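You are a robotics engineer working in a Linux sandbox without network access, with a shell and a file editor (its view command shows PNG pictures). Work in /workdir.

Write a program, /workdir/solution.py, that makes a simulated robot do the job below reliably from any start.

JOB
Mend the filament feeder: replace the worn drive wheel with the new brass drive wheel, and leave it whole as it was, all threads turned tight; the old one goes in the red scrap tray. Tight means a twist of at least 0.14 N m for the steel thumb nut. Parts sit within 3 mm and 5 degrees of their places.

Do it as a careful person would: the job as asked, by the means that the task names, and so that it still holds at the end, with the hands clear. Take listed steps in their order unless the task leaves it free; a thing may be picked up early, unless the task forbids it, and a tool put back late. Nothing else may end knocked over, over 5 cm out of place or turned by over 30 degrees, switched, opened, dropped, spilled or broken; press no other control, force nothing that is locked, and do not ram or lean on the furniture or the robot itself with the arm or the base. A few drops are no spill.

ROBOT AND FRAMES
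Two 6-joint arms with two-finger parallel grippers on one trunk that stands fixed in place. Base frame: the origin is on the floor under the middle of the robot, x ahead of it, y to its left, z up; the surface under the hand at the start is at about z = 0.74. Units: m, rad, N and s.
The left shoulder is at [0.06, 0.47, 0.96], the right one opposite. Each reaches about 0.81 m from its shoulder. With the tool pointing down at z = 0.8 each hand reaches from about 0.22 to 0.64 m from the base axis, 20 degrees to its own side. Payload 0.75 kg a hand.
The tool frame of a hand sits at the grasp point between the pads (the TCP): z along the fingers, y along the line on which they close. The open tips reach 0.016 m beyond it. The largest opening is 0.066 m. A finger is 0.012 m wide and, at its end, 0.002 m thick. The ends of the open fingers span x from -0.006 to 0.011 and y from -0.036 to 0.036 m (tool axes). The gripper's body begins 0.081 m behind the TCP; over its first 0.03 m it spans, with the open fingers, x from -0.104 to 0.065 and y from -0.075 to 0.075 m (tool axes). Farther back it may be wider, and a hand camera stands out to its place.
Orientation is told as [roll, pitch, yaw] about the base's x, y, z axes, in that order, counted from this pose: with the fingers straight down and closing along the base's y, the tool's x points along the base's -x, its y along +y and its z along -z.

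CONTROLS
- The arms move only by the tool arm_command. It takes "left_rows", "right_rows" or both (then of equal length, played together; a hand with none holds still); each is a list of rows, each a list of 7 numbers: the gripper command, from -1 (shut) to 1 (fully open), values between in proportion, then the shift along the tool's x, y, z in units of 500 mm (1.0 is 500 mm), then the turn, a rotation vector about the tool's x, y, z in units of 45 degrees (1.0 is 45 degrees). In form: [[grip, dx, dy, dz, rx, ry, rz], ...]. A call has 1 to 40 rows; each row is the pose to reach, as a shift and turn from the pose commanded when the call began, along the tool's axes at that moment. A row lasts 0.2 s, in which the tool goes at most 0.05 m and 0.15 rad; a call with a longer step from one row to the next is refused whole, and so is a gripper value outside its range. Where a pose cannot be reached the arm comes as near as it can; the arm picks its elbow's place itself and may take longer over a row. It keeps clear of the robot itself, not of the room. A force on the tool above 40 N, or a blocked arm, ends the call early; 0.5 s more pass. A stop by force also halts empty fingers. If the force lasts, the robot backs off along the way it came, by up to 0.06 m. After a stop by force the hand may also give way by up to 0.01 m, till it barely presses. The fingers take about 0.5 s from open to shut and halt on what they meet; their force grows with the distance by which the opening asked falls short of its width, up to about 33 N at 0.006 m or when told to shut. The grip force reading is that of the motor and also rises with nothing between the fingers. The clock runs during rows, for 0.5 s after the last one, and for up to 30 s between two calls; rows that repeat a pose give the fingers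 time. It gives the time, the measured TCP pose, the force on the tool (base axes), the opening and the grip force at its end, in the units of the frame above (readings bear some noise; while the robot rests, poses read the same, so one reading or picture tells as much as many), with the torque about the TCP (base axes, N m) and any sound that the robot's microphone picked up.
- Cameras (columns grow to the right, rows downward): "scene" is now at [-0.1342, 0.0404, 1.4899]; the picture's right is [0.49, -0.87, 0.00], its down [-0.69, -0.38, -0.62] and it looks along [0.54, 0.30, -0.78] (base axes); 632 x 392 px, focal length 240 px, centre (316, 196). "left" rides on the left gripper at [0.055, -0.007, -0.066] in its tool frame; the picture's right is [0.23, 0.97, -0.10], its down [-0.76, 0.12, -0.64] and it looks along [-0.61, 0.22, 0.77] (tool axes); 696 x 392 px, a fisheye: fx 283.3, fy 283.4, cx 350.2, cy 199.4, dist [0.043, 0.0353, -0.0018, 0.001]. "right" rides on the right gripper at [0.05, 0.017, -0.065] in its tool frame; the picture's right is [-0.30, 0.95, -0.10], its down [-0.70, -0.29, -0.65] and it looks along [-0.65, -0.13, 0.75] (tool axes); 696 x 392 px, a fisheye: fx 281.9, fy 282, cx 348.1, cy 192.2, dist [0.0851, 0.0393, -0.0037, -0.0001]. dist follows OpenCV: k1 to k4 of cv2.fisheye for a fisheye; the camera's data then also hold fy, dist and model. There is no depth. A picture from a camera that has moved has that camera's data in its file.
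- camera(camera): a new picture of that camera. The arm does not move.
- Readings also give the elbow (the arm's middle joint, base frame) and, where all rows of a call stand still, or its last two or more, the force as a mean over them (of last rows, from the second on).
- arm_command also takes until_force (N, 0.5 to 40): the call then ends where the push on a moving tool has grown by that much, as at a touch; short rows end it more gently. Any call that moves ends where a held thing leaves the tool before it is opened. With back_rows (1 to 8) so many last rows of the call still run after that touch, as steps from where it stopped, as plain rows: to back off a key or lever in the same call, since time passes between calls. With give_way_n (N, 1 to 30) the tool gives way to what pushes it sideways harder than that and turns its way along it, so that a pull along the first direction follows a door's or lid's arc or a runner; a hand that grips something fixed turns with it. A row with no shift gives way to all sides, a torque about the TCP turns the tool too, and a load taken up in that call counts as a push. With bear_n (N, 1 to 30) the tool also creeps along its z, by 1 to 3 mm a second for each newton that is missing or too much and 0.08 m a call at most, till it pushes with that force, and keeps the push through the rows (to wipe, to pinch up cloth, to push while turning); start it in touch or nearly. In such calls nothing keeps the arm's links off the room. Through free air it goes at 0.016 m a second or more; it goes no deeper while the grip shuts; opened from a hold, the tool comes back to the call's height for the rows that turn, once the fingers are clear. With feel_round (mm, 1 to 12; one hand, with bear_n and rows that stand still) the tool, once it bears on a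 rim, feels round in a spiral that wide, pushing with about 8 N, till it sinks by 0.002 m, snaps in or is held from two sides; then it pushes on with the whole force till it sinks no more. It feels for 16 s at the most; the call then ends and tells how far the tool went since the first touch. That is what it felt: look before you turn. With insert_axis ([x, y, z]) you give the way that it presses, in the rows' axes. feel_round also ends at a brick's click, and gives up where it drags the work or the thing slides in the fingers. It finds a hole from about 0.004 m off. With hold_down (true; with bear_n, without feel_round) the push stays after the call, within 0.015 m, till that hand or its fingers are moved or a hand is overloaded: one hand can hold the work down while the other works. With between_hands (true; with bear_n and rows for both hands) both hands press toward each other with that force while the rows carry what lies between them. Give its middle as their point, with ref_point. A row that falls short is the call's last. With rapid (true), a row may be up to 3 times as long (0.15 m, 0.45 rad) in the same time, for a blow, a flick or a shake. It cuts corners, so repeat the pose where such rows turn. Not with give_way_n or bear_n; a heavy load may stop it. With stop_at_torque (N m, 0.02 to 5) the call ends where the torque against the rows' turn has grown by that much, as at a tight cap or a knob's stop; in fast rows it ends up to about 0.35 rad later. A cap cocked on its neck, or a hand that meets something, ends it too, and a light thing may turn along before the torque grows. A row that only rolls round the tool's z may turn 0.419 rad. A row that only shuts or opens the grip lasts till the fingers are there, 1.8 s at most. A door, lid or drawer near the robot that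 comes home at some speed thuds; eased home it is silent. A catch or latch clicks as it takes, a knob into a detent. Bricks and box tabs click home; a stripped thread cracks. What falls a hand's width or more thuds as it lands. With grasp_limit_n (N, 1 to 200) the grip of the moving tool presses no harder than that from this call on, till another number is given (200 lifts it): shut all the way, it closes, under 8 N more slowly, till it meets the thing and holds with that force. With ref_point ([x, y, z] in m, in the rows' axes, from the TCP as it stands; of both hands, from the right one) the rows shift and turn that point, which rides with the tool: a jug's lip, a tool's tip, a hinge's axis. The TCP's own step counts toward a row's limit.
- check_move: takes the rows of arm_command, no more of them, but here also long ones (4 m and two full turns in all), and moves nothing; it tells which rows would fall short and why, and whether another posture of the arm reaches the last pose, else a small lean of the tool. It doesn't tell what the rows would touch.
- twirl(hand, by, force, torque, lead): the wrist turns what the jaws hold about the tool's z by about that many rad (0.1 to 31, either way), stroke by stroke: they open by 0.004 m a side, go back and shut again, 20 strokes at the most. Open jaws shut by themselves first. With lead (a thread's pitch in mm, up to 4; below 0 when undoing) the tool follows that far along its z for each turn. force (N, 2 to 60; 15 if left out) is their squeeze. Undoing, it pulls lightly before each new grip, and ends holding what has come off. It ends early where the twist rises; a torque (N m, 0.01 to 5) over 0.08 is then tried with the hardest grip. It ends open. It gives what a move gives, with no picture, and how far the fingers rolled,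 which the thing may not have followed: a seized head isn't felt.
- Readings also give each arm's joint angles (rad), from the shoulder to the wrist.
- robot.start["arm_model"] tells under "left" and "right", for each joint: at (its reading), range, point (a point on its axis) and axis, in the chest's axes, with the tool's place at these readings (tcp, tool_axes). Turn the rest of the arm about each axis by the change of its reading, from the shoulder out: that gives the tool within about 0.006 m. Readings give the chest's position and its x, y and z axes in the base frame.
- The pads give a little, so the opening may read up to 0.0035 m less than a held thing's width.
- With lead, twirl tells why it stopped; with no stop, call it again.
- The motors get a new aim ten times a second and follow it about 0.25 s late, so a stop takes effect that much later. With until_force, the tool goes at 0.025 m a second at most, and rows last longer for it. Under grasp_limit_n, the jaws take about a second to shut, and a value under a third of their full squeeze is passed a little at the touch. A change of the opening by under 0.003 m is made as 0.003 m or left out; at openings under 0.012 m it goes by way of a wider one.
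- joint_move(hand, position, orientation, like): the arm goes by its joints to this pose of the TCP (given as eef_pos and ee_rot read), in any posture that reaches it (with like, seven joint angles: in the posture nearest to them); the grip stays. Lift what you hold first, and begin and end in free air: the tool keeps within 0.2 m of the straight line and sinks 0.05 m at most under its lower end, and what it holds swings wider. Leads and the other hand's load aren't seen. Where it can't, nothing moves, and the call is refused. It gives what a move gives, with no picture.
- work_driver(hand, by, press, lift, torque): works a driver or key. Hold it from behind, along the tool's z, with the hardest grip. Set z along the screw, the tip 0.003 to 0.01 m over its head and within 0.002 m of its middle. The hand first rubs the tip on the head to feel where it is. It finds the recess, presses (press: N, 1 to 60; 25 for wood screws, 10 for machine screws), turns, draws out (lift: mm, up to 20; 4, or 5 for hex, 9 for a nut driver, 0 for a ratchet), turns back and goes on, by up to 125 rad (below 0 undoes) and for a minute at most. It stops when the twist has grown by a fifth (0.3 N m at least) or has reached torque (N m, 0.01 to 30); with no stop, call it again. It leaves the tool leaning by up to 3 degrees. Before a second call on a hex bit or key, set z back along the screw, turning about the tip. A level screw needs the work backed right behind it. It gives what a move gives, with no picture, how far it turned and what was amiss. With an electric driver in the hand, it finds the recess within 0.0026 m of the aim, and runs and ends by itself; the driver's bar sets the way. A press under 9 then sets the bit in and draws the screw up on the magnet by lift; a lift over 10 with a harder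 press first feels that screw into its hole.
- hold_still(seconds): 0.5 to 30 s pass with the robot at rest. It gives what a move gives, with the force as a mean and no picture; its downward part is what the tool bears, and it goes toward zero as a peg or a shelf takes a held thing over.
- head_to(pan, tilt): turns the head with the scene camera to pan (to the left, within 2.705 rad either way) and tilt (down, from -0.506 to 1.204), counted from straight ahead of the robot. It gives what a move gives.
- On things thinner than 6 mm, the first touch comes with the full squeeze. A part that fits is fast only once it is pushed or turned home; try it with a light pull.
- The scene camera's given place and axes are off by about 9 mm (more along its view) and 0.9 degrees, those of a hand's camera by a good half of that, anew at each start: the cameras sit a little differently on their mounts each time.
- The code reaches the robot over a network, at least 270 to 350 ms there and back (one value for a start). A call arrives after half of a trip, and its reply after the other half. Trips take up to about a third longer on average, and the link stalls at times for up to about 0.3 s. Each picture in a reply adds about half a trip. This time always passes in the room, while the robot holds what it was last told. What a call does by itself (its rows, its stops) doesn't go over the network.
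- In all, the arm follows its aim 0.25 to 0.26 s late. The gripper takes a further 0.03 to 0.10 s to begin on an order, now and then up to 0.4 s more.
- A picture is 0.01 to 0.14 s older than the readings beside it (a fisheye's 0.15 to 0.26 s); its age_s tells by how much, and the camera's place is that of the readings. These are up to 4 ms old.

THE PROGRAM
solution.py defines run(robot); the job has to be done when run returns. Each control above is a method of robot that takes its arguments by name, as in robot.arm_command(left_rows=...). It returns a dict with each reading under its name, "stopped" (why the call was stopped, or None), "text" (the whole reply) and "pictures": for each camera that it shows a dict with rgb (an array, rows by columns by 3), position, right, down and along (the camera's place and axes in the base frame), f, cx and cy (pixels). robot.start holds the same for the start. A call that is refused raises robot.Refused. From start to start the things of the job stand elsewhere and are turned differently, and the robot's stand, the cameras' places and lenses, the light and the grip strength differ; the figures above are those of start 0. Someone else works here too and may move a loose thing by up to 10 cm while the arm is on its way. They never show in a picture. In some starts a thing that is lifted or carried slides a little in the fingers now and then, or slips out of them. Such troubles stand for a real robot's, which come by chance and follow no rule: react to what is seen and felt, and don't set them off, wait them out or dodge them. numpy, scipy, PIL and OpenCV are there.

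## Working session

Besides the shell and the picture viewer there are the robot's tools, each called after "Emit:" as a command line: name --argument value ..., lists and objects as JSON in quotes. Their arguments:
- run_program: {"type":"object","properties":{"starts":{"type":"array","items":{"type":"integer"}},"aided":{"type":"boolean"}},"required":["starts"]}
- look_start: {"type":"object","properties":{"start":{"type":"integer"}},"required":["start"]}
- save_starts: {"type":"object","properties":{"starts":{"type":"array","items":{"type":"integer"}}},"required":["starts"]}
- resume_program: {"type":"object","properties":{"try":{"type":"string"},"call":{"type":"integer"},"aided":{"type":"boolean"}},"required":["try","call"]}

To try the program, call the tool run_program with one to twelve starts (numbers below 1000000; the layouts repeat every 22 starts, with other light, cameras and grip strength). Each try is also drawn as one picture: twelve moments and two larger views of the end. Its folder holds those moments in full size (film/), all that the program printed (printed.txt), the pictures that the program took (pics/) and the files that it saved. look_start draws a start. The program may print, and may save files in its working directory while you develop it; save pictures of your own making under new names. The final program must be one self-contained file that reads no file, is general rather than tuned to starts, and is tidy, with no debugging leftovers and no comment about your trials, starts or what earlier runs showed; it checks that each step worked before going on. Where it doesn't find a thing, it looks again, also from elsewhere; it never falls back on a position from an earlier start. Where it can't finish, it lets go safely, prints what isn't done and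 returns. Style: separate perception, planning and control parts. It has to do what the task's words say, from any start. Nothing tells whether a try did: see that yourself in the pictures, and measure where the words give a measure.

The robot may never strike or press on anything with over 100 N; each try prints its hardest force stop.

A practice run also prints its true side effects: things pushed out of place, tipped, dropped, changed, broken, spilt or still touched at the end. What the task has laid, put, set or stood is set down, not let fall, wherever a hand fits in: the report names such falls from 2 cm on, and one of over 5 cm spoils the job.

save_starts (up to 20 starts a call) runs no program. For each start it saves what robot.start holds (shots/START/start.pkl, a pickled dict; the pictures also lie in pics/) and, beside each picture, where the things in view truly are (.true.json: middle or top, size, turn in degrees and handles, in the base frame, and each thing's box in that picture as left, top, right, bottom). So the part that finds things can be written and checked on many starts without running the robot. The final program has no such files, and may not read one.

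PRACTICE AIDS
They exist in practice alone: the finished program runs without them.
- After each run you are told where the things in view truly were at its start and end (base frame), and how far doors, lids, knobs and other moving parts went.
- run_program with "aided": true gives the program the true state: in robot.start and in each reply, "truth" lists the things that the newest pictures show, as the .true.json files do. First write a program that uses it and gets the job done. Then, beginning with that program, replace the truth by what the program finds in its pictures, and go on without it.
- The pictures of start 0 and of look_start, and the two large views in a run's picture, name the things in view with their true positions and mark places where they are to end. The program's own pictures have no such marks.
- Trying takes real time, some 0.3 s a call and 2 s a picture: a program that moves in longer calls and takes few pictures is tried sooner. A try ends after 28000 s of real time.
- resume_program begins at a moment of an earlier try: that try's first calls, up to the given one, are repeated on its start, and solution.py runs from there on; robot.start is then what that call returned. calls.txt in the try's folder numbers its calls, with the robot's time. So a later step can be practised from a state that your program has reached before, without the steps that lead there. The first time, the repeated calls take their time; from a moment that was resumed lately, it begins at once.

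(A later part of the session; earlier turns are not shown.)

```bash
cd /workdir && cat src/40_calibration.py src/50_bench.py
```

```text
# ======================================================================================
# Perception: where the hand's camera sits, and where the feeder stands.
# ======================================================================================

class Sighting:
    """A pose fitted in the camera's frame, with the weights for comparing it to a prediction."""

    def __init__(self, fit, pivot, shift, turn, **notes):
        self.pose, self.pivot = fit.pose, np.array(pivot, float)
        covariance = 2 * fit.covariance + np.diag([shift ** 2] * 3 + [turn ** 2] * 3)
        self.weights = np.linalg.cholesky(np.linalg.inv(covariance)).T
        self.__dict__.update(notes)

    def misfit(self, pose):
        return self.weights @ np.r_[transform(pose, self.pivot) - transform(self.pose, self.pivot),
                                    rotation_vector(pose[:3, :3] @ self.pose[:3, :3].T)]


class Mount:
    """The pose of a hand's camera in the tool frame, found from the fingers that it sees."""

    def __init__(self, start, hand):
        axes = Rotation.from_euler("xyz", start[hand + "_ee_rot"]).as_matrix() @ TOOL_DOWN
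        tool = pose_of(1000 * np.array(start[hand + "_eef_pos"]), axes)
        self.told = inverse(tool) @ Picture(start["pictures"][hand]).told_pose
        self.change, self.sightings = np.zeros(6), []

    @property
    def pose(self):
        return self.changed(self.change)

    def see_fingers(self, picture, gap):
        fits = [fit_pose(picture, Body(finger_solids(gap), shifted(inverse(self.told), (0, 0, depth))), [],
                         belief(8.0, 0.006), 50) for depth in range(-20, 21, 5)]
        best = max(fits, key=lambda fit: fit.support * (fit.count > 40))
        if best.support > 0.7:
            self.sightings.append(Sighting(best, (0, 0, 0), 0.4, 0.02))
            self.change = least_squares(self.misfit, self.change).x

    def changed(self, change):
        return self.told @ pose_of(change[:3], rotation(change[3:] / 1000))

    def misfit(self, change):
        fingers = inverse(self.changed(change))
        return np.concatenate([change / (5, 5, 10, 6, 6, 6)] + [seen.misfit(fingers) for seen in self.sightings])


class Site:
    """The feeder's pose and scale, found together with the errors of an arm and of its camera's mount."""

    PIVOT = np.array([0.0, 0.0, 70.0])
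    BIAS_SPREAD = np.array([15, 15, 15, 60, 60, 60.0])

    def __init__(self, pose):
        self.pose, self.scale, self.sightings = pose, USUAL_SCALE, {}

    def add(self, fit, arm, mount, fixed):
        """Takes in a view of the feeder. If the feeder is held fixed, only the arm learns from it."""
        sightings = self.sightings.setdefault(arm.hand, [])
        sightings.append(Sighting(fit, self.scale * self.PIVOT, 0.35, 0.003, scale=self.scale, joints=arm.joints))
        before = np.r_[100 * self.scale, self.pose[:3, 3], 100 * heading_of(self.pose[:3, 0])]
        as_read = arm.chain.forward(sightings[0].joints)[0][:3, 3]

        def misfit(state):
            site, bias, offset, change = np.split(state, [5, 11, 14])
            tools = [shifted(arm.chain.forward(seen.joints + bias / 1000)[0], offset) for seen in sightings]
            errors = [(site - before) / 0.02 if fixed else [(site[0] - 100 * USUAL_SCALE) / 5],
                      bias / self.BIAS_SPREAD, (tools[0][:3, 3] - as_read) / 5, mount.misfit(change)]
            feeder, camera = pose_of(site[1:4], rotation(site[4] / 100 * UP)), mount.changed(change)
            for seen, tool in zip(sightings, tools):
                expected = inverse(tool @ camera) @ feeder
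                expected[:3, 3] *= 100 * seen.scale / site[0]
                errors.append(seen.misfit(expected))
            return np.concatenate(errors)

        state = np.r_[before, 1000 * arm.bias, arm.offset, mount.change]
        state = least_squares(misfit, state, loss="soft_l1", f_scale=2.0, x_scale="jac", max_nfev=12).x
        site, bias, arm.offset, mount.change = np.split(state, [5, 11, 14])
        arm.bias = bias / 1000
        if not fixed:
            self.scale, self.pose = site[0] / 100, pose_of(site[1:4], rotation(site[4] / 100 * UP))
        log('  site', arm.hand, 'k %.3f' % self.scale, site[1:].round(1), 'b', bias.round(), 'M', mount.change.round(1), 'res', misfit(state)[-6:].round(1), 'sup %.2f' % fit.support)  #dev


# ======================================================================================
# Planning: what is where, what an arm reaches, how a hand takes a part and gets to it.
# ======================================================================================

class Part:
    """A part with its seat on the feeder. Its place is "feeder", "table", "tray", "hand" or "lost"."""

    def __init__(self, kind, pin, height, place="feeder"):
        self.kind, self.seat, self.place = kind, np.array([pin, 0.0, height]), place
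        self.rise = 0.0
        self.pose = None


class Bench:
    """What is known of the things on the table."""

    def __init__(self):
        self.site = self.tray = self.leaflet = self.room = None
        self.knob, self.cover, self.gear = Part(KNOB, 0, 102), Part(COVER, 0, 93), Part(GEAR, 0, 76)
        self.nuts = [Part(NUT, -STUD, 101), Part(NUT, STUD, 101)]
        self.worn, self.new = Part(WORN_WHEEL, 0, 54), Part(NEW_WHEEL, 0, 54, "lost")
        self.parts = [self.knob, *self.nuts, self.cover, self.gear, self.worn, self.new]
        self.taken_spots = []

    @property
    def scale(self):
        return self.site.scale if self.site else USUAL_SCALE

    @property
    def table(self):
        return self.site.pose[2, 3] if self.site else USUAL_TABLE

    def solids_of(self, part):
        return scaled(part.kind.solids, self.scale)

    def seat_of(self, part, feeder=None):
        return (self.site.pose if feeder is None else feeder) @ pose_of(self.scale * part.seat)

    def feeder_solids(self, without=None):
        solids = scaled(FRAME, self.scale)
        for part in self.parts:
            if part.place == "feeder" and part is not without:
                solids += scaled(part.kind.solids, self.scale, part.seat + part.rise / self.scale * UP,
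                                 traced=part.seat[2] >= self.cover.seat[2])
        return solids

    def things(self, without=None):
        """Everything on the table, as pairs of solids and pose."""
        things = [(self.solids_of(part), part.pose) for part in self.parts
                  if part.place in ("table", "tray") and part is not without]
        things += [(self.feeder_solids(without), self.site.pose)] if self.site else []
        things += [(self.tray.solids, self.tray.pose)] if self.tray else []
        return things + ([self.leaflet] if self.leaflet else [])

    def free_spots(self, part, near):
        """Places on the bare table with room for the part and the fingers, the nearest first."""
        places = WORK_AREA.points(self.table)[::4, ::4][self.room[::4, ::4] > part.kind.radius + 38]
        others = [(other.pose[:3, 3], other.kind.radius) for other in self.parts
                  if other.place == "table" and other is not part]
        others += [(self.tray.pose[:3, 3], 55)] if self.tray else []
        for middle, radius in others + self.taken_spots:
            places = places[np.linalg.norm((places - middle)[:, :2], axis=1) > radius + part.kind.radius + 40]
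        return places[np.argsort(np.linalg.norm((places - near)[:, :2], axis=1))]


class Room:
    """Tells how much room a hand has among things, beyond a margin that grows away from its fingertips."""

    def __init__(self, things, table, points):
        self.things, self.table, self.points = things, table, points
        self.margins = 1.0 + np.minimum(0.07 * np.maximum(FINGERTIP - points[:, 2], 0), 7.0)

    def at(self, tool):
        """The room to the things, and the room to the table."""
        points, least = transform(tool, self.points), 40.0
        for solids, pose in self.things:
            local = transform(inverse(pose), points)
            for solid in solids:
                near = ((local - solid.middle) ** 2).sum(1) < (solid.radius + least + 8) ** 2
                if near.any():
                    least = min(least, (solid.distances(local[near]) - self.margins[near]).min())
        return least, (points[:, 2] - self.table - self.margins).min()


class Chain:
    """The kinematics of one arm."""

    def __init__(self, start, hand):
        model = start["arm_model"][hand]
        chest = pose_of(1000 * np.array(start["chest position"]), np.array(start["chest axes"]).T)
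        self.used = [i for i, axis in enumerate(model["axis"]) if np.linalg.norm(axis) > 0.5]
        self.zero = np.array(model["at"])[self.used]
        self.limits = np.array(model["range"])[self.used]
        self.points = transform(chest, 1000 * np.array(model["point"])[self.used])
        self.axes = unit(np.array(model["axis"])[self.used] @ chest[:3, :3].T)
        self.tool = chest @ pose_of(1000 * np.array(model["tcp"]),
                                    Rotation.from_matrix(np.array(model["tool_axes"]).T).as_matrix())
        self.shoulder = self.points[1]
        self.span = np.linalg.norm(self.points[2] - self.shoulder) + np.linalg.norm(self.points[4] - self.points[2])
        self.wrist = transform(inverse(self.tool), self.points[4])
        self.roll_sense = np.sign(self.axes[5] @ self.tool[:3, 2])

    def forward(self, joints):
        """The tool's pose and its Jacobian."""
        turn, shift, axes, points = np.eye(3), np.zeros(3), [], []
        for axis, point, angle in zip(self.axes, self.points, joints - self.zero):
            axes.append(turn @ axis)
            points.append(turn @ point + shift)
            turn = turn @ rotation(axis * angle)
            shift = points[-1] - turn @ point
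        pose = pose_of(shift, turn) @ self.tool
        return pose, np.vstack([np.cross(axes, pose[:3, 3] - np.array(points)).T, np.array(axes).T])

    def rough(self, pose):
        """Joint angles not far from a pose, with the elbow up and the wrist not turned over."""
        bearing = heading_of(transform(pose, self.wrist) - self.shoulder)
        twist = wrapped(heading_of(pose[:3, 1]) - np.pi / 2 - bearing)
        return np.array([bearing * np.sign(self.axes[0, 2]), 0.4, 1.1, 0.0, 1.6, -twist * self.roll_sense])

    def solve(self, pose, joints):
        """The joint angles, in the posture of the given ones, that come nearest to the pose."""
        scale = np.array([1, 1, 1, 200, 200, 200.0])
        for _ in range(40):
            now, jacobian = self.forward(joints)
            rows, error = jacobian * scale[:, None], pose_gap(now, pose) * scale
            step = np.linalg.solve(rows.T @ rows + 4.0 * np.eye(6), rows.T @ error)
            joints = np.clip(joints + step * min(1, 0.3 / max(np.abs(step).max(), 1e-9)), *self.limits.T)
            if np.abs(step).max() < 1e-5:
                break
        return joints


PAD = np.array([1.5, 0.0, FINGERTIP - 4])
PITCHES = (0.0, 0.05, -0.05, 0.1, -0.1, 0.15, -0.15, 0.22, -0.22, 0.3, -0.3, 0.4, -0.4, 0.5, -0.5, 0.58, -0.58, 0.66)
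HEADINGS = np.arange(-12, 12) * np.pi / 12


def tool_axes(heading, pitch=0.0):
    """The fingers close level, across the heading, and point down and by the pitch ahead."""
    return rotation(heading * UP) @ rotation((0, -pitch, 0)) @ TOOL_DOWN


def leaned_into_reach(arm, pose, pivot, spare=0.0):
    """The pose, leaned about a point toward the shoulder as far as the arm needs to reach it."""
    axis = unit(np.cross(UP, arm.shoulder - pivot))
    for lean in np.arange(0, 1.0, 0.005):
        if arm.slack(turned(pose, lean * axis, pivot)) >= spare:
            return turned(pose, lean * axis, pivot)
    return None


def viewpoint(arm, target, heading, back, height):
    """A pose of the tool above a target and back from it, leaned as far as need be, or None."""
    pose = pose_of(target - back * direction(heading) + height * UP, tool_axes(heading))
    pose = leaned_into_reach(arm, pose, target, 4.0)
    return pose if pose is not None and arm.reaches(pose) else None


def holds_for(kind, scale):
    """The ways to hold an upright part, each as the part's pose in the tool frame."""
    holds = []
    for pitch in PITCHES:
        for heading in (0.0,) if kind.is_round else (0.0, np.pi):
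            axes = tool_axes(heading, pitch)
            drop = max(-axes[2] @ ((x, 0, FINGERTIP) - PAD) for x in (-2, 8))
            holds.append(inverse(pose_of(max(scale * kind.waist, scale * kind.hem + drop) * UP - axes @ PAD, axes)))
    return holds


def opening_for(kind, scale):
    return min(WIDEST, scale * kind.width + 13)


class Grasp:
    """A pose of the tool, the part's pose in the tool frame, and how awkward that is."""

    def __init__(self, tool, hold, cost):
        self.tool, self.hold, self.cost = tool, hold, cost


def best_grasp(arm, room, pose, holds, spins, lift):
    """The easiest of the holds on a part at a pose, spun about the vertical and lifted from there, or None."""
    options, best = [], None
    for hold in holds:
        for spin in spins:
            tool = turned(pose @ inverse(hold), spin * UP, pose[:3, 3])
            slack, roll = min(arm.slack(tool), arm.slack(raised(tool, lift))), abs(arm.chain.rough(tool)[5])
            cost = 25 * angle_between(tool[:3, 2], -UP) + 0.5 * roll ** 2 + 0.1 * max(0.0, 10 - slack)
            if slack >= 0 and roll < 2.8:
                options.append(Grasp(tool, hold, cost))
    for grasp in sorted(options, key=lambda option: option.cost):
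        if best and grasp.cost >= best.cost:
            break
        beside, below = room.at(grasp.tool)
        if beside >= -0.3 and below >= -2.0:
            beside = min([beside] + [room.at(raised(grasp.tool, height))[0] for height in (lift / 2, lift)])
            grasp.cost += 0.08 * max(0.0, 10 - beside) ** 2
            if beside >= -0.3 and (best is None or grasp.cost < best.cost) and arm.reaches(grasp.tool):
                best = grasp
    return best


def joint_leg(arm, first, last):
    """Joint angles, one set to a row, for a move that starts and ends gently."""
    reach = np.linalg.norm(arm.pose_at(first)[:3, 3] - arm.pose_at(last)[:3, 3])
    count = int(max(reach / 26, np.abs(last - first).max() / 0.085, np.sqrt(reach) / 3)) + 1
    return [first + (last - first) * np.sin(np.pi / 2 * (row + 1) / count) ** 2 for row in range(count)]


def route(arm, room, goal):
    """The lowest way to a pose that keeps clear of things, as joint angles."""
    start, last = arm.pose, arm.joints_for(goal)
    ends = [(end[:3, 3], np.array(room.at(end)) - 1.5) for end in (start, goal)]

    def spare_at(pose):
        wanted = np.min([least + 0.4 * np.linalg.norm(pose[:3, 3] - end) for end, least in ends] + [(14, 30)], 0)
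        return (room.at(pose) - wanted).min()

    best, low = (-np.inf, None), min(start[2, 3], goal[2, 3])
    for level in np.arange(low, room.table + 300, 20.0).tolist() or [low]:
        stops = [arm.joints]
        for end in (start, goal):
            if level > end[2, 3] + 3:
                top = raised(end, level - end[2, 3])
                leaned = leaned_into_reach(arm, top, transform(top, PAD))
                stops.append(arm.joints_for(top if leaned is None else leaned))
        path = [joints for first, second in zip(stops, stops[1:] + [last]) for joints in joint_leg(arm, first, second)]
        spare = min(spare_at(arm.pose_at(joints)) for joints in path)
        if spare > best[0] + 1:
            best = (spare, path)
        if spare >= 0:
            return path
    return best[1]
```

```bash
cd /workdir && cat src/60_arm.py src/70_hand.py
```

```text
# ======================================================================================
# Control: one arm.
# ======================================================================================

class Mishap(Exception):
    """A step did not work out; it may be tried again."""


def continued(last, turn):
    """The same rotation as turn, written so that it follows on from the last one."""
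    return min(turn, turn - 2 * np.pi * unit(turn), key=lambda vector: np.linalg.norm(vector - last))


def rolls(pose, angle, step=0.4):
    """Poses that roll the tool about its own axis."""
    count = max(1, int(np.ceil(abs(angle) / step)))
    return [pose @ pose_of(axes=rotation(angle * (row + 1) / count * UP)) for row in range(count)]


class Arm:
    """Moves one arm so that its tool, not just its command, gets where it is wanted.

    Each joint truly stands off its reading by a bias. Its weight makes it sag from its command, and
    friction makes it trail by a play either way. The arm learns both and leads the command by them.
    """

    PLAY = np.array([5.5, 13.0, 7.5, 2.0, 1.5, 4.5]) / 1000
    FINE_JOINTS = [1, 3, 4, 5]
    UNUSED_SPAN = 4.0

    def __init__(self, robot, hand):
        self.robot, self.hand = robot, hand
        self.chain = Chain(robot.start, hand)
        self.bias, self.offset = np.zeros(6), np.zeros(3)
        self.sag = np.array([0.0, -15.0, -11.0, 0.0, 0.0, 0.0]) / 1000
        self.play = self.PLAY.copy()
        self.opening, self.heard, self.aim_known = WIDEST, "", False
        self.take(robot.start)
        self.aim = self.chain.forward(self.joints + self.sag)[0]

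    def take(self, reply):
        """Keeps the readings of a reply."""
        def reading(name):
            return np.array(reply[f"{self.hand}_{name}"], float)

        joints = reading("joint angles")[self.chain.used]
        pose, jacobian = self.chain.forward(joints)
        rows, error = jacobian[:3], 1000 * reading("eef_pos") - pose[:3, 3]
        self.joints = joints + rows.T @ np.linalg.solve(rows @ rows.T + 400.0 ** 2 * np.eye(3), error)
        self.gap = 1000 * float(reading("finger_gap"))
        self.force, self.torque = reading("ft_force"), reading("wrist_torque")
        self.stopped = reply.get("stopped")
        self.heard += "".join(line for line in reply.get("text", "").splitlines() if line.startswith("heard"))
        took(self, reply)  #dev

    def pose_at(self, joints):
        return shifted(self.chain.forward(joints + self.bias)[0], self.offset)

    @property
    def pose(self):
        return self.pose_at(self.joints)

    @property
    def shoulder(self):
        return self.chain.shoulder + self.offset

    @property
    def roll(self):
        return self.joints[5] * self.chain.roll_sense

    def joints_for(self, pose, near=None):
        pose = shifted(pose, -self.offset)
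        return self.chain.solve(pose, self.chain.rough(pose) if near is None else near + self.bias) - self.bias

    def slack(self, pose):
        """How much farther the wrist could reach than this pose needs."""
        return self.chain.span - self.UNUSED_SPAN - np.linalg.norm(transform(pose, self.chain.wrist) - self.shoulder)

    def reaches(self, pose):
        joints = self.joints_for(pose)
        inside = (joints > self.chain.limits[:, 0] + 0.08) & (joints < self.chain.limits[:, 1] - 0.08)
        return bool(inside.all()) and distance(self.pose_at(joints), pose) < 1.0

    def send(self, aims, openings=None, **options):
        """Plays the aims as rows, in as many calls as they need. Tells whether all of them were played."""
        openings = [self.opening] * len(aims) if openings is None else openings
        for first in range(0, len(aims), 40):
            part, rows, turn = aims[first:first + 40], [], np.zeros(3)
            for aim, self.opening in zip(part, openings[first:]):
                local = inverse(self.aim) @ aim
                turn = continued(turn, rotation_vector(local[:3, :3]))
                rows.append(np.r_[2 * self.opening / WIDEST - 1, local[:3, 3] / 500, turn * 4 / np.pi].tolist())
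            self.take(self.robot.arm_command(**{self.hand + "_rows": rows}, **options))
            traced(self, part)  #dev
            self.aim = part[-1]
            if self.stopped:
                self.aim, self.aim_known = self.chain.forward(self.joints + self.sag)[0], False
                return False
        return True

    def jump(self, joints):
        """Goes by the joints through free air; this also fixes where the command stands."""
        like = np.zeros(7)
        like[self.chain.used] = joints + self.sag
        aim = self.chain.forward(joints + self.sag)[0]
        angles = Rotation.from_matrix(aim[:3, :3] @ TOOL_DOWN).as_euler("xyz")
        self.take(self.robot.joint_move(hand=self.hand, position=(aim[:3, 3] / 1000).tolist(),
                                        orientation=angles.tolist(), like=like.tolist()))
        log('  jump', self.hand, ((self.joints - joints) * 1000).round())  #dev
        self.aim, self.aim_known = aim, not self.stopped

    def drive(self, path, free=True):
        """Leads the joints along a path; after one in free air they rest in the middle of their play."""
        before = last = self.joints
        way, aims = np.zeros(6), [self.aim]
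        for joints in path:
            moving = np.abs(joints - last) > 9e-4
            way = np.where(moving, np.sign(joints - last), way)
            last = np.where(moving, joints, last)
            aims += poses_along(aims[-1], self.chain.forward(last + self.sag + way * self.play)[0], 48.0, 0.145)
        if free:
            aims += [aims[-1]] * 2 + [self.chain.forward(last + self.sag)[0]]
        if not self.send(aims[1:]):
            raise Mishap(f"a move was stopped ({self.stopped})")
        if free and self.aim_known:
            short = np.clip(last - self.joints, -0.008, 0.008) * ((way != 0) | (np.abs(self.joints - before) > 0.002))
            self.sag += 0.3 * short
            self.play = np.clip(self.play + 0.1 * way * short, 0.5 * self.PLAY, 1.6 * self.PLAY)

    def slide(self, pose, step, free=False):
        """A straight move, by a step to the row."""
        path = [self.joints]
        for between in poses_along(self.pose, pose, step, 0.06):
            path.append(self.joints_for(between, path[-1]))
        self.drive(path[1:], free)

    def trimmed(self, shift, twist, point):
        """Joints that shift a point of the tool a little, using the joints with the finest effect."""
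        pose, jacobian = self.chain.forward(self.joints + self.bias)
        lever = pose[:3, :3] @ point
        rows = np.vstack([jacobian[:3] + np.cross(jacobian[3:].T, lever).T, 100 * jacobian[5]])[:, self.FINE_JOINTS]
        joints = self.joints.copy()
        joints[self.FINE_JOINTS] += np.linalg.solve(rows.T @ rows + 400 * np.eye(4), rows.T @ np.r_[shift, 100 * twist])
        return joints

    def settle(self, pose, across=0.8, height=1.0, twist=0.03, point=PAD, tries=6):
        """Moves in free air, and corrects until a point of the tool is within tolerance."""
        for attempt in range(tries + 1):
            shift = transform(pose, point) - transform(self.pose, point)
            turn = pose_gap(self.pose, pose)[3:]
            askew = np.hypot(*turn[:2]) > 0.02
            there = np.hypot(*shift[:2]) < across and abs(shift[2]) < height and abs(turn[2]) < twist and not askew
            if there or attempt == tries:
                log('  settle', attempt, there, shift.round(1), (turn * 1000).round())  #dev
                return there
            if askew or np.linalg.norm(shift[:2]) > 2.5 or abs(shift[2]) > 5:
                self.slide(pose, 6.0, free=True)
            else:
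                shift[2] *= abs(shift[2]) > 0.7 * height
                self.drive([self.trimmed(shift, turn[2] * (abs(turn[2]) > 0.4 * twist), point)])

    def push(self, shift):
        """Shifts the command alone, which changes the force on what the tool touches."""
        if not self.send(poses_along(self.aim, shifted(self.aim, shift), 3.0)):
            raise Mishap(f"a push was stopped ({self.stopped})")

    def relax(self):
        """Sets the command in the middle of the play, where the tool presses on nothing."""
        self.send(poses_along(self.aim, self.chain.forward(self.joints + self.sag)[0], 10.0))

    def grip(self, opening):
        self.opening = opening
        self.send([self.aim] * 2)


# ======================================================================================
# Control: a hand that looks, travels, takes and sets down.
# ======================================================================================

class Hand:
    """An arm with its gripper and camera. The hold is the pose of the held part in the tool frame."""

    HOVER = 32.0

    def __init__(self, robot, side, bench):
        self.robot, self.side, self.bench = robot, side, bench
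        self.arm, self.mount = Arm(robot, side), Mount(robot.start, side)
        self.home = pose_of(self.arm.shoulder + (240, 0 if side == "left" else 70, -30), tool_axes(0.0))
        self.held = self.hold = None

    def own_screens(self, without=None):
        screens = [(finger_solids(self.arm.gap), self.arm.pose)]
        if self.held not in (None, without):
            screens.append((self.bench.solids_of(self.held), self.arm.pose @ self.hold))
        return screens

    def look(self, without=None):
        """A new picture, in which everything known is screened off, but for the part looked for."""
        reply = self.robot.camera(camera=self.side)
        looked(self, reply, without)  #dev
        return View(reply["pictures"][self.side], self.arm.pose @ self.mount.pose, self.bench.table,
                    self.own_screens(without) + self.bench.things(without))

    def see_fingers(self):
        for opening in (24.0, WIDEST):
            self.arm.grip(opening)
            self.mount.see_fingers(self.look(), self.arm.gap)

    def fit_feeder(self, view, pose, shift, turn, reach, without=None):
        return view.fit(self.bench.feeder_solids(without), pose, shift, turn, reach,
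                        self.bench.scale * Site.PIVOT, screens=self.own_screens())

    def see_feeder(self, view):
        """The feeder's pose as this arm finds it from where it is now."""
        fit = self.fit_feeder(view, self.bench.site.pose, 0.8, 0.004, 6)
        log('  feeder', pose_gap(raised(self.bench.site.pose, 100), fit.placed @ pose_of(100 * UP)) * [1, 1, 1, 1e3, 1e3, 1e3], 'sup %.2f n %d' % (fit.support, fit.count))  #dev
        return fit.placed if fit.support > 0.6 and fit.count > 40 else self.bench.site.pose

    def see_hold(self, view):
        """Finds how the held part sits between the fingers."""
        solids, pivot = self.bench.solids_of(self.held), transform(inverse(self.hold), PAD)
        tool = self.arm.pose
        fits = [view.fit(solids, tool @ self.hold, shift, turn, reach, pivot, tool[:3, :3], self.own_screens(self.held))
                for shift, turn, reach in (((1.0, 0.5, 0.5), (0.01, 0.02, 0.01), 6), ((4, 0.7, 4), (0.02, 0.2, 0.02), 25))]
        fit = fits[fits[1].support > fits[0].support + 0.12]
        log('  hold', [(pose_gap(self.hold, inverse(tool) @ f.placed) * [1, 1, 1, 1e3, 1e3, 1e3]).round(1) for f in fits], ['%.2f/%d' % (f.support, f.count) for f in fits])  #dev
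        if fit.support > 0.45:
            self.hold = inverse(tool) @ fit.placed
        return fit.support > 0.45

    def room(self, gap, without=None, loaded=False):
        points = hand_points(gap, self.mount.pose[:3, 3])
        if loaded and self.held:
            corners = np.vstack([solid.corners for solid in self.bench.solids_of(self.held)[:2]])
            points = np.vstack([points, transform(self.hold, corners)])
        return Room(self.bench.things(without), self.bench.table, points)

    def grasp_at(self, part, pose, holds=None, lift=HOVER, spin_freely=False):
        """The best way for this hand to take or leave a part at a pose, or None."""
        scale = self.bench.scale
        return best_grasp(self.arm, self.room(opening_for(part.kind, scale), part), pose,
                          holds_for(part.kind, scale) if holds is None else holds,
                          HEADINGS if part.kind.is_round or spin_freely else [0.0], lift)

    def vantage(self, target, height):
        """A pose with room around it from which the camera sees a point, or None."""
        room, bearing = self.room(self.arm.gap), heading_of(target - self.arm.shoulder)
        for above in (height, height + 50, height + 110):
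            for turn in sorted(HEADINGS[::2], key=abs):
                tool = viewpoint(self.arm, target, bearing + turn, max(0.0, 0.36 * above - 28), above)
                if tool is not None and min(room.at(tool)) > 12:
                    eye = (tool @ self.mount.pose)[:3, 3]
                    things = [Body(solids, shifted(pose, -eye)) for solids, pose in room.things]
                    if first_hits(things, unit([target - eye]))[0][0] > np.linalg.norm(target - eye) - 25:
                        return tool
        return None

    def travel(self, goal):
        if not self.arm.aim_known:
            self.arm.jump(self.arm.joints)
        self.arm.drive(route(self.arm, self.room(self.arm.gap, loaded=True), goal))
        self.check_held()

    def feels(self, part):
        return abs(self.arm.gap + 1.3 - self.bench.scale * part.kind.width) < 2.5

    def check_held(self):
        if self.held and self.arm.gap < 4:
            raise Mishap(f"the {self.held.kind.name} slipped out of the fingers")

    def close_on(self, part, tool, hold):
        """Comes down from straight above a part and grips it."""
        height = self.arm.pose[2, 3] - tool[2, 3]
        self.arm.settle(raised(tool, height), 2.0, 4.0, 0.04)
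        self.arm.slide(tool, 6.0, free=True)
        self.arm.settle(tool, 0.7, 0.8, 0.02, tries=3)
        if abs(self.arm.pose[2, 3] - tool[2, 3]) > 2.5:
            raise Mishap(f"the fingers did not get down beside the {part.kind.name}")
        self.arm.grip(0.0)
        log('  gripped', part.kind.name, 'gap %.1f' % self.arm.gap, pose_gap(tool, self.arm.pose)[:3])  #dev
        if not self.feels(part):
            raise Mishap(f"the fingers did not close on the {part.kind.name}")
        self.hold = inverse(self.arm.pose) @ tool @ hold
        self.hold[1, 3] = hold[1, 3]

    def let_go(self, part, rise):
        """Opens the fingers and lifts them clear."""
        self.arm.relax()
        self.arm.grip(opening_for(part.kind, self.bench.scale))
        self.held = None
        self.arm.slide(raised(self.arm.pose, rise), 8.0, free=True)

    def spot(self, part, view):
        """Notes where a part stands in a view. Tells whether it is there."""
        others = [other.pose for other in self.bench.parts if other.place in ("table", "tray") and other is not part]
        fits = find_parts(view, part.kind, self.bench.scale, [] if part.pose is None else [part.pose])
        fits = [fit for fit in fits if all(np.linalg.norm(pose_gap(fit.placed, other)[:2]) > 12 for other in others)]
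        if fits:
            pose = fits[0].placed
            if part.pose is not None and pose[:3, 0] @ part.pose[:3, 0] < 0:
                pose = turned(pose, np.pi * UP, pose[:3, 3])
            part.place, part.pose = "table", pose
        return bool(fits)

    def pick(self, part, holds=None):
        """Takes a part from the table."""
        self.arm.grip(opening_for(part.kind, self.bench.scale))
        for _ in range(4):
            expected, grasp = part.pose, self.grasp_at(part, part.pose, holds)
            if grasp is None:
                raise Mishap(f"the {part.kind.name} cannot be taken that way where it now stands")
            self.travel(raised(grasp.tool, self.HOVER))
            if not self.spot(part, self.look(part)):
                part.place = "lost"
                raise Mishap(f"the {part.kind.name} is no longer where it stood")
            if np.linalg.norm(pose_gap(expected, part.pose)[:2]) < 6:
                break
        else:
            raise Mishap(f"the {part.kind.name} does not stay in one place")
        if part.kind.is_round:
            part.pose = pose_of(part.pose[:3, 3], (grasp.tool @ grasp.hold)[:3, :3])
        self.close_on(part, part.pose @ inverse(grasp.hold), grasp.hold)
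        self.held, part.place = part, "hand"
        self.arm.slide(raised(self.arm.pose, 22), 6.0, free=True)
        self.check_held()

    def set_down(self, pose, place):
        """Lowers the held part from just above a pose onto it, and leaves it there."""
        part = self.held
        self.arm.settle(raised(pose, 8) @ inverse(self.hold), 2.5, 3.0, 0.1)
        self.arm.slide(raised(pose, -2.5) @ inverse(self.hold), 2.5)
        self.check_held()
        log('  down', pose_gap(pose, self.arm.pose @ self.hold)[:3], self.arm.force)  #dev
        part.place, part.pose = place, pose
        self.let_go(part, self.HOVER)

    def park(self, spots):
        """Sets the held part down on the first of the spots that this hand reaches and finds bare."""
        part = self.held
        for spot in spots:
            grasp = self.grasp_at(part, pose_of(spot), [self.hold], spin_freely=True)
            if grasp is not None:
                self.travel(raised(grasp.tool, self.HOVER))
                self.see_hold(self.look(part))
                self.set_down(grasp.tool @ grasp.hold, "table")
                return
        raise Mishap(f"there is no free place for the {part.kind.name}")
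```

```bash
cd /workdir && cat src/75_fitter.py src/80_job.py
```

```text
# ======================================================================================
# Control: work on the feeder.
# ======================================================================================

class Fitter:
    """Takes parts off the feeder's pins and fits them on again with one hand."""

    STROKE = 2.7
    NUT_TRAVEL = 5.0
    TIGHT = 0.2

    def __init__(self, hand):
        self.hand, self.arm, self.bench = hand, hand.arm, hand.bench

    def pin_length(self, part):
        """How far a part has to rise from its seat to be off its pin."""
        return self.bench.scale * (PIN_TOP - part.seat[2])

    def grasp_for(self, part, holds=None):
        grasp = self.hand.grasp_at(part, self.bench.seat_of(part), holds, self.pin_length(part) + 14)
        if grasp is None:
            raise Mishap(f"the seat of the {part.kind.name} cannot be reached")
        return grasp

    def hover_over(self, part):
        """Brings the open fingers over a part's seat. Gives the grasp there and the part's pose, if it is seen."""
        grasp = self.grasp_for(part)
        self.arm.grip(opening_for(part.kind, self.bench.scale))
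        self.hand.travel(raised(grasp.tool, self.pin_length(part) + 14))
        view = self.hand.look(part)
        feeder = self.hand.see_feeder(view)
        grasp.tool = feeder @ inverse(self.bench.site.pose) @ grasp.tool
        seat, solids = grasp.tool @ grasp.hold, self.bench.solids_of(part)
        fit = view.fit(solids, raised(seat, part.rise), (0.4, 0.4, 4.0), 0.01, 12)
        coloured = view.share_coloured(solids, fit.placed)
        log('  on seat', part.kind.name, pose_gap(seat, fit.placed)[:3], 'sup %.2f n %d col %.2f' % (fit.support, fit.count, coloured), 'lean %.2f roll %.2f' % (angle_between(grasp.tool[:3, 2], -UP), self.arm.roll))  #dev
        return grasp, fit.placed[2, 3] - seat[2, 3] if fit.support > 0.4 and coloured > 0.3 else None

    def take_off(self, part, pull=12.0):
        """Draws a part off its pin, pulling with no more than so many newtons. Tells whether it came."""
        arm, grasp = self.arm, self.hover_over(part)[0]
        tool = raised(grasp.tool, part.rise)
        self.hand.close_on(part, tool, grasp.hold)
        start, resting = arm.pose, arm.force[2]
        for height in range(7, 50, 5):
            arm.slide(raised(start, height), 50.0)
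            log('  pull', height, '%.1f' % (arm.pose[2, 3] - start[2, 3]), arm.force, 'gap %.1f' % arm.gap)  #dev
            if arm.pose[2, 3] > start[2, 3] + 3.5 or resting - arm.force[2] > pull:
                break
        if arm.pose[2, 3] < start[2, 3] + 3.5 or not self.hand.feels(part):
            self.hand.let_go(part, self.pin_length(part) + 14)
            return False
        self.hand.held, part.place, part.pose = part, "hand", None
        arm.slide(raised(start, self.pin_length(part) - part.rise + 12), 4.0, free=True)
        self.hand.check_held()
        return True

    def put_on(self, part, rise=0.0):
        """Threads the held part onto its pin and lowers it to its seat, or to so far above it."""
        arm, hand, length = self.arm, self.hand, self.pin_length(part)
        grasp = self.grasp_for(part, [hand.hold])
        on_feeder = inverse(self.bench.site.pose) @ grasp.tool @ hand.hold
        hand.travel(raised(grasp.tool, length + 12))
        for miss in ((0, 0), (0, 0), (1.3, 0), (-1.3, 0), (0, 1.3), (0, -1.3), (2.6, 0), (-2.6, 0)):
            view = hand.look(part)
            hand.see_hold(view)
            seat = hand.see_feeder(view) @ on_feeder
            tool = seat @ inverse(hand.hold) @ pose_of((*miss, 0))
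            arm.settle(raised(tool, length + 5), 0.45, 1.5, 0.1 if part.kind.is_round else 0.008, hand.hold[:3, 3])
            arm.slide(raised(tool, length - 9), 2.0)
            hand.check_held()
            log('  thread', miss, pose_gap(raised(seat, length), arm.pose @ hand.hold)[:3], arm.force)  #dev
            if arm.pose[2, 3] < tool[2, 3] + length - 2.3:
                break
            arm.slide(raised(tool, length + 10), 4.0, free=True)
        else:
            raise Mishap(f"the {part.kind.name} does not go onto its pin")
        part.place, part.rise, hand.held = "feeder", rise, None
        arm.slide(raised(tool, rise - 4), 4.0)
        log('  seated', pose_gap(seat, arm.pose @ hand.hold)[:3], arm.force)  #dev
        return tool

    def fit(self, part):
        self.put_on(part)
        self.hand.let_go(part, self.pin_length(part) + 14)

    def press(self):
        """Presses straight down, by steps, until something snaps home. Tells whether it did."""
        arm, resting = self.arm, self.arm.force[2]
        for _ in range(14):
            if "snap" in arm.heard or arm.force[2] > 34:
                break
            arm.push(-3 * UP)
            log('  press', arm.pose[2, 3].round(1), arm.force, arm.heard)  #dev
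        return "snap" in arm.heard

    def snap_on(self, part):
        self.arm.heard = ""
        self.put_on(part)
        snapped = self.press()
        self.hand.let_go(part, self.pin_length(part) + 14)
        return snapped

    def straddle(self, nut, roll):
        """Brings the open fingers down around a nut, with the tool's axis through it. Gives how high the nut stands."""
        arm, (grasp, rise) = self.arm, self.hover_over(nut)
        middle = transform(grasp.tool @ grasp.hold, self.bench.scale * 11 * UP)
        tool = pose_of(middle + (FINGERTIP - 4.5) * UP, tool_axes(heading_of(grasp.tool[:3, 1]) - np.pi / 2))
        tool = leaned_into_reach(arm, tool, middle, 1.0)
        arm.settle(raised(tool, 18), 2.0, 4.0, 0.1)
        arm.slide(tool, 5.0, free=True)
        arm.settle(tool, 0.6, 0.8, 0.1, transform(inverse(tool), middle))
        arm.send(rolls(arm.aim, roll - arm.roll))
        log('  straddle lean %.3f' % angle_between(tool[:3, 2], -UP), 'roll %.2f' % arm.roll)  #dev
        return rise

    def unscrew(self, nut, strokes):
        arm, opening = self.arm, opening_for(nut.kind, self.bench.scale)
        self.straddle(nut, self.STROKE)
        for _ in range(strokes):
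            out = [arm.aim] + rolls(arm.aim, -2 * self.STROKE)
            back = [out[-1]] * 2 + rolls(out[-1], 2 * self.STROKE)
            if not arm.send(out + back, [0.0] * (len(out) + 1) + [opening] * (len(back) - 1)):
                raise Mishap(f"undoing a nut was stopped ({arm.stopped})")
            log('  stroke', transform(inverse(self.bench.seat_of(nut)) @ arm.pose, (0, 0, 16)), arm.force)  #dev
        nut.rise = self.bench.scale * self.NUT_TRAVEL
        arm.slide(raised(arm.pose, 20), 6.0, free=True)

    def screw_down(self, nut):
        """Runs a nut down its stud, stroke by stroke, until it is tight."""
        arm, opening = self.arm, opening_for(nut.kind, self.bench.scale)
        self.straddle(nut, -self.STROKE)
        level, tight = arm.pose[2, 3], False
        for _ in range(16):
            arm.grip(0.0)
            if not self.hand.feels(nut):
                raise Mishap("the fingers did not close on the nut")
            arm.push(-5 * UP)
            if not arm.send(rolls(arm.aim, self.STROKE - 0.4 - arm.roll), stop_at_torque=0.12):
                log('  stop', arm.stopped, arm.torque, arm.roll)  #dev
                tight = self.twist_holds()
                break
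            log('  stroke', transform(inverse(self.bench.seat_of(nut)) @ arm.pose, (0, 0, 16)), arm.force, arm.torque)  #dev
            arm.push((5 + level - arm.pose[2, 3]) * UP)
            arm.grip(opening)
            arm.send(rolls(arm.aim, -self.STROKE - arm.roll))
        self.hand.let_go(nut, 22)
        return tight

    def twist_holds(self):
        """Turns on by small steps. Tells whether the nut stands up to a twist well above the one asked for."""
        arm = self.arm
        for _ in range(8):
            arm.send(rolls(arm.aim, 0.04))
            log('  twist', arm.torque, '%.3f' % arm.roll)  #dev
            if abs(arm.torque[2]) > self.TIGHT + 0.12:
                return True
        return False


# ======================================================================================
# The job.
# ======================================================================================

class Job:
    GAZES = ((0.08, 0.9), (0.5, 0.85), (-0.35, 0.85))
    NEAR_VIEWS = ((0.0, 30, 175), (0.0, 0, 80), (1.8, 0, 80), (-1.8, 0, 80), (-0.8, 120, 80), (0.8, 110, 80))
    FAR_VIEWS = ((0.0, 220, 110), (-0.45, 190, 110), (0.0, 130, 110))

    def __init__(self, robot):
        self.robot, self.bench = robot, Bench()
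        self.hands = [Hand(robot, side, self.bench) for side in ("left", "right")]
        self.active = self.fitter = self.gaze = None
        self.head_error = np.eye(4)

    def overview(self, gaze=GAZES[0], screens=()):
        if gaze != self.gaze:
            self.robot.head_to(pan=gaze[0], tilt=gaze[1])
            self.gaze = gaze
        reply = self.robot.camera(camera="scene")
        view = View(reply["pictures"]["scene"], None, self.bench.table)
        looked(self, reply, None)  #dev
        return View(reply["pictures"]["scene"], view.pose @ self.head_error, self.bench.table, screens)

    def use(self, hand):
        """Gives the table over to one hand, or to none; the other waits at home."""
        if self.active not in (None, hand):
            self.active.travel(self.active.home)
        self.active = hand
        if hand and hand.side not in self.bench.site.sightings:
            self.calibrate(hand)
        return hand

    def calibrate(self, hand):
        """Shows the feeder to a hand from several sides. The first hand to do so also measures it."""
        site, first = self.bench.site, hand is self.fitter.hand
        views = self.NEAR_VIEWS if first else self.FAR_VIEWS
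        for turn, back, height in views:
            target = transform(site.pose, site.scale * Site.PIVOT)
            tool = viewpoint(hand.arm, target, heading_of(target - hand.arm.shoulder) + turn, back, height)
            if tool is None or min(hand.room(hand.arm.gap).at(tool)) < 8:
                log('  skipped view', turn, back, height, tool is None)  #dev
                continue
            hand.travel(tool)
            view, guesses = hand.look(), [site.pose]
            if first and hand.side not in site.sightings:
                guesses.append(turned(site.pose, np.pi * UP, target))
            fits = [hand.fit_feeder(view, guess, 10.0, 0.06, reach) for guess in guesses for reach in (50, 12)]
            fits = [hand.fit_feeder(view, fit.placed, 10.0, 0.06, 8) for fit in fits]
            log('  view', [(round(f.support, 2), f.count) for f in fits])  #dev
            fit = max(fits, key=lambda fit: fit.support)
            if fit.support > 0.6 and fit.count > 40:
                site.add(fit, hand.arm, hand.mount, fixed=not first)
        if len(site.sightings.get(hand.side, ())) < len(views) / 2:
            site.sightings.pop(hand.side, None)
            raise Mishap(f"the {hand.side} hand's camera did not make out the feeder")

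    def survey(self):
        bench = self.bench
        for gaze in self.GAZES:
            view = self.overview(gaze)
            rough = find_feeder(view, bench.scale)
            if rough is not None:
                break
        else:
            raise Mishap("the feeder is not to be seen")
        bench.site, bench.leaflet, bench.tray = Site(rough), find_leaflet(view), find_tray(view)
        self.fitter = Fitter(min(self.hands, key=lambda hand: np.linalg.norm(hand.arm.shoulder - rough[:3, 3])))
        self.use(self.fitter.hand)
        view.table = bench.table
        seen, true = (transform(inverse(view.pose) @ pose, 100 * UP)
                      for pose in (find_feeder(view, bench.scale), bench.site.pose))
        self.head_error = self.head_error @ pose_of(axes=rotation(turn_between(seen, true)))
        view.pose = view.told_pose @ self.head_error
        bench.leaflet, bench.tray, bench.room = find_leaflet(view), find_tray(view), free_room(view)

    def nearest_hands(self, point):
        """The hands, the one that had best go to a point first."""
        return sorted(self.hands, key=lambda hand: max(np.linalg.norm((hand.arm.shoulder - point)[:2]), 570)
                      - 40 * (hand is self.fitter.hand))

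    def look_at(self, point, part=None, height=110):
        """A close view of a point, and the hand that took it."""
        for hand in self.nearest_hands(point):
            if hand.vantage(point, height) is not None:
                self.use(hand).arm.grip(WIDEST)
                tool = hand.vantage(point, height)
                if tool is not None:
                    hand.travel(tool)
                    return hand, hand.look(part)
        return None, None

    def hiding_places(self, part):
        """Where to look for a part, the likeliest places first."""
        bench = self.bench
        if part.pose is not None:
            yield part.pose[:3, 3], 190
        self.use(None)
        for gaze in self.GAZES[:1]:
            near = bench.site.pose if part.pose is None else part.pose
            poses = spot_parts(self.overview(gaze, bench.things(part)), part.kind, bench.scale)
            for pose in sorted(poses, key=lambda pose: np.linalg.norm(pose_gap(pose, near)[:2]))[:4]:
                yield pose[:3, 3], 110
        for heading in HEADINGS[::4]:
            yield bench.site.pose[:3, 3] + 95 * direction(heading), 130

    def search(self, part):
        for point, height in self.hiding_places(part):
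            hand, view = self.look_at(point, part, height)
            if hand and hand.spot(part, view):
                return
        raise Mishap(f"the {part.kind.name} is nowhere to be seen")

    def spots_for(self, part, hand, holds):
        """Free spots from which a hand can take a part again in one of the holds."""
        feeder = self.bench.site.pose[:3, 3]
        near = feeder + 130 * unit((hand.arm.shoulder - feeder) * (1, 1, 0))
        for spot in self.bench.free_spots(part, near):
            if hand.arm.slack(pose_of(spot + 50 * UP, TOOL_DOWN)) > 15:
                if hand.grasp_at(part, pose_of(spot), holds, spin_freely=True):
                    yield spot

    def fetch(self, part, hand, hold):
        """Gets a part into a hand in about a given hold, by way of the table if need be."""
        for _ in range(5):
            if part.place == "lost":
                self.search(part)
            if hand.held is part and angle_between(hand.hold[:3, 2], hold[:3, 2]) < 0.04:
                return
            if part.place == "hand":
                self.active.park(self.spots_for(part, hand, [hold]))
            elif hand.grasp_at(part, part.pose, [hold]):
                self.use(hand).pick(part, [hold])
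            else:
                options = [(other.grasp_at(part, part.pose), other) for other in self.hands]
                options = [(grasp.cost + 3 * (other is not hand), other) for grasp, other in options if grasp]
                if not options:
                    raise Mishap(f"no hand gets at the {part.kind.name}")
                self.use(min(options, key=lambda option: option[0])[1]).pick(part)
        raise Mishap(f"the {part.kind.name} could not be taken the right way")

    def remove(self, part):
        """Takes a part off the feeder."""
        self.use(self.fitter.hand)
        for strokes in (8, 2, 2, 3, 4):
            if part.place != "feeder":
                return
            if part.kind is NUT:
                self.fitter.unscrew(part, strokes)
            self.fitter.take_off(part, 32.0 if part.kind is KNOB else 8.0 if part.kind is NUT else 25.0)
        if part.place == "feeder":
            raise Mishap(f"the {part.kind.name} does not come off")

    def lay_aside(self, part):
        self.remove(part)
        if part.place == "hand":
            self.active.park(self.spots_for(part, self.active, [self.active.hold]))

    def scrap(self, part):
        bench = self.bench
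        self.remove(part)
        pose = raised(bench.tray.pose, Tray.FLOOR)
        options = [(hand.grasp_at(part, pose, lift=40), hand) for hand in self.hands]
        options = [(grasp.cost + 3 * (hand is not self.fitter.hand), grasp, hand) for grasp, hand in options if grasp]
        if not options:
            raise Mishap("no hand reaches the scrap tray")
        _, grasp, hand = min(options, key=lambda option: option[0])
        self.fetch(part, hand, grasp.hold)
        grasp = hand.grasp_at(part, pose, [hand.hold], lift=40) or grasp
        hand.travel(raised(grasp.tool, 40))
        hand.see_hold(hand.look(part))
        hand.set_down(grasp.tool @ grasp.hold, "tray")
        hand.look(part)

    def install(self, part):
        fitter = self.fitter
        if part.place != "feeder":
            self.fetch(part, fitter.hand, fitter.grasp_for(part).hold)
            if part.kind is KNOB:
                if not fitter.snap_on(part):
                    raise Mishap("the hand wheel did not snap home")
            else:
                fitter.put_on(part, self.bench.scale * Fitter.NUT_TRAVEL * (part.kind is NUT))
                fitter.hand.let_go(part, fitter.pin_length(part) + 14)
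        if part.kind is NUT:
            if not fitter.screw_down(part):
                raise Mishap("a nut did not get tight")
            part.rise = 0.0
        fitter.hover_over(part)

    def recover(self):
        """After a mishap, brings the working hand back into free air."""
        hand = self.active
        if hand is None:
            return
        if hand.held and hand.arm.gap < 4:
            hand.held.pose = pose_of(np.r_[hand.arm.pose[:2, 3], self.bench.table])
            hand.held.place, hand.held = "lost", None
        hand.arm.relax()
        if not hand.held:
            hand.arm.grip(min(WIDEST, max(hand.arm.opening, hand.arm.gap + 10)))
        rise = self.bench.table + self.bench.scale * PIN_TOP + 45 - hand.arm.pose[2, 3]
        if rise > 0:
            hand.arm.slide(raised(hand.arm.pose, min(rise, 70)), 6.0, free=True)

    def attempt(self, step, *parts):
        for tries_left in range(5, -1, -1):
            try:
                log('STEP', step.__name__, [p.kind.name for p in parts], 'call', CALLS[0])  #dev
                return step(*parts)
            except Mishap as mishap:
                log('MISHAP', mishap, 'call', CALLS[0])  #dev
                print(f"Mishap: {mishap}.")
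                if not tries_left:
                    raise
                self.recover()

    def run(self):
        bench = self.bench
        for hand in self.hands:
            hand.arm.jump(hand.arm.joints_for(hand.home))
            hand.see_fingers()
        self.attempt(self.survey)
        self.attempt(self.search, bench.new)
        for part in (bench.knob, *bench.nuts, bench.cover, bench.gear):
            self.attempt(self.lay_aside, part)
        self.attempt(self.scrap, bench.worn)
        for part in (bench.new, bench.gear, bench.cover, *bench.nuts, bench.knob):
            self.attempt(self.install, part)
        self.use(None)


def run(robot):
    robot = Counted(robot)  #dev
    Job(robot).run()
```

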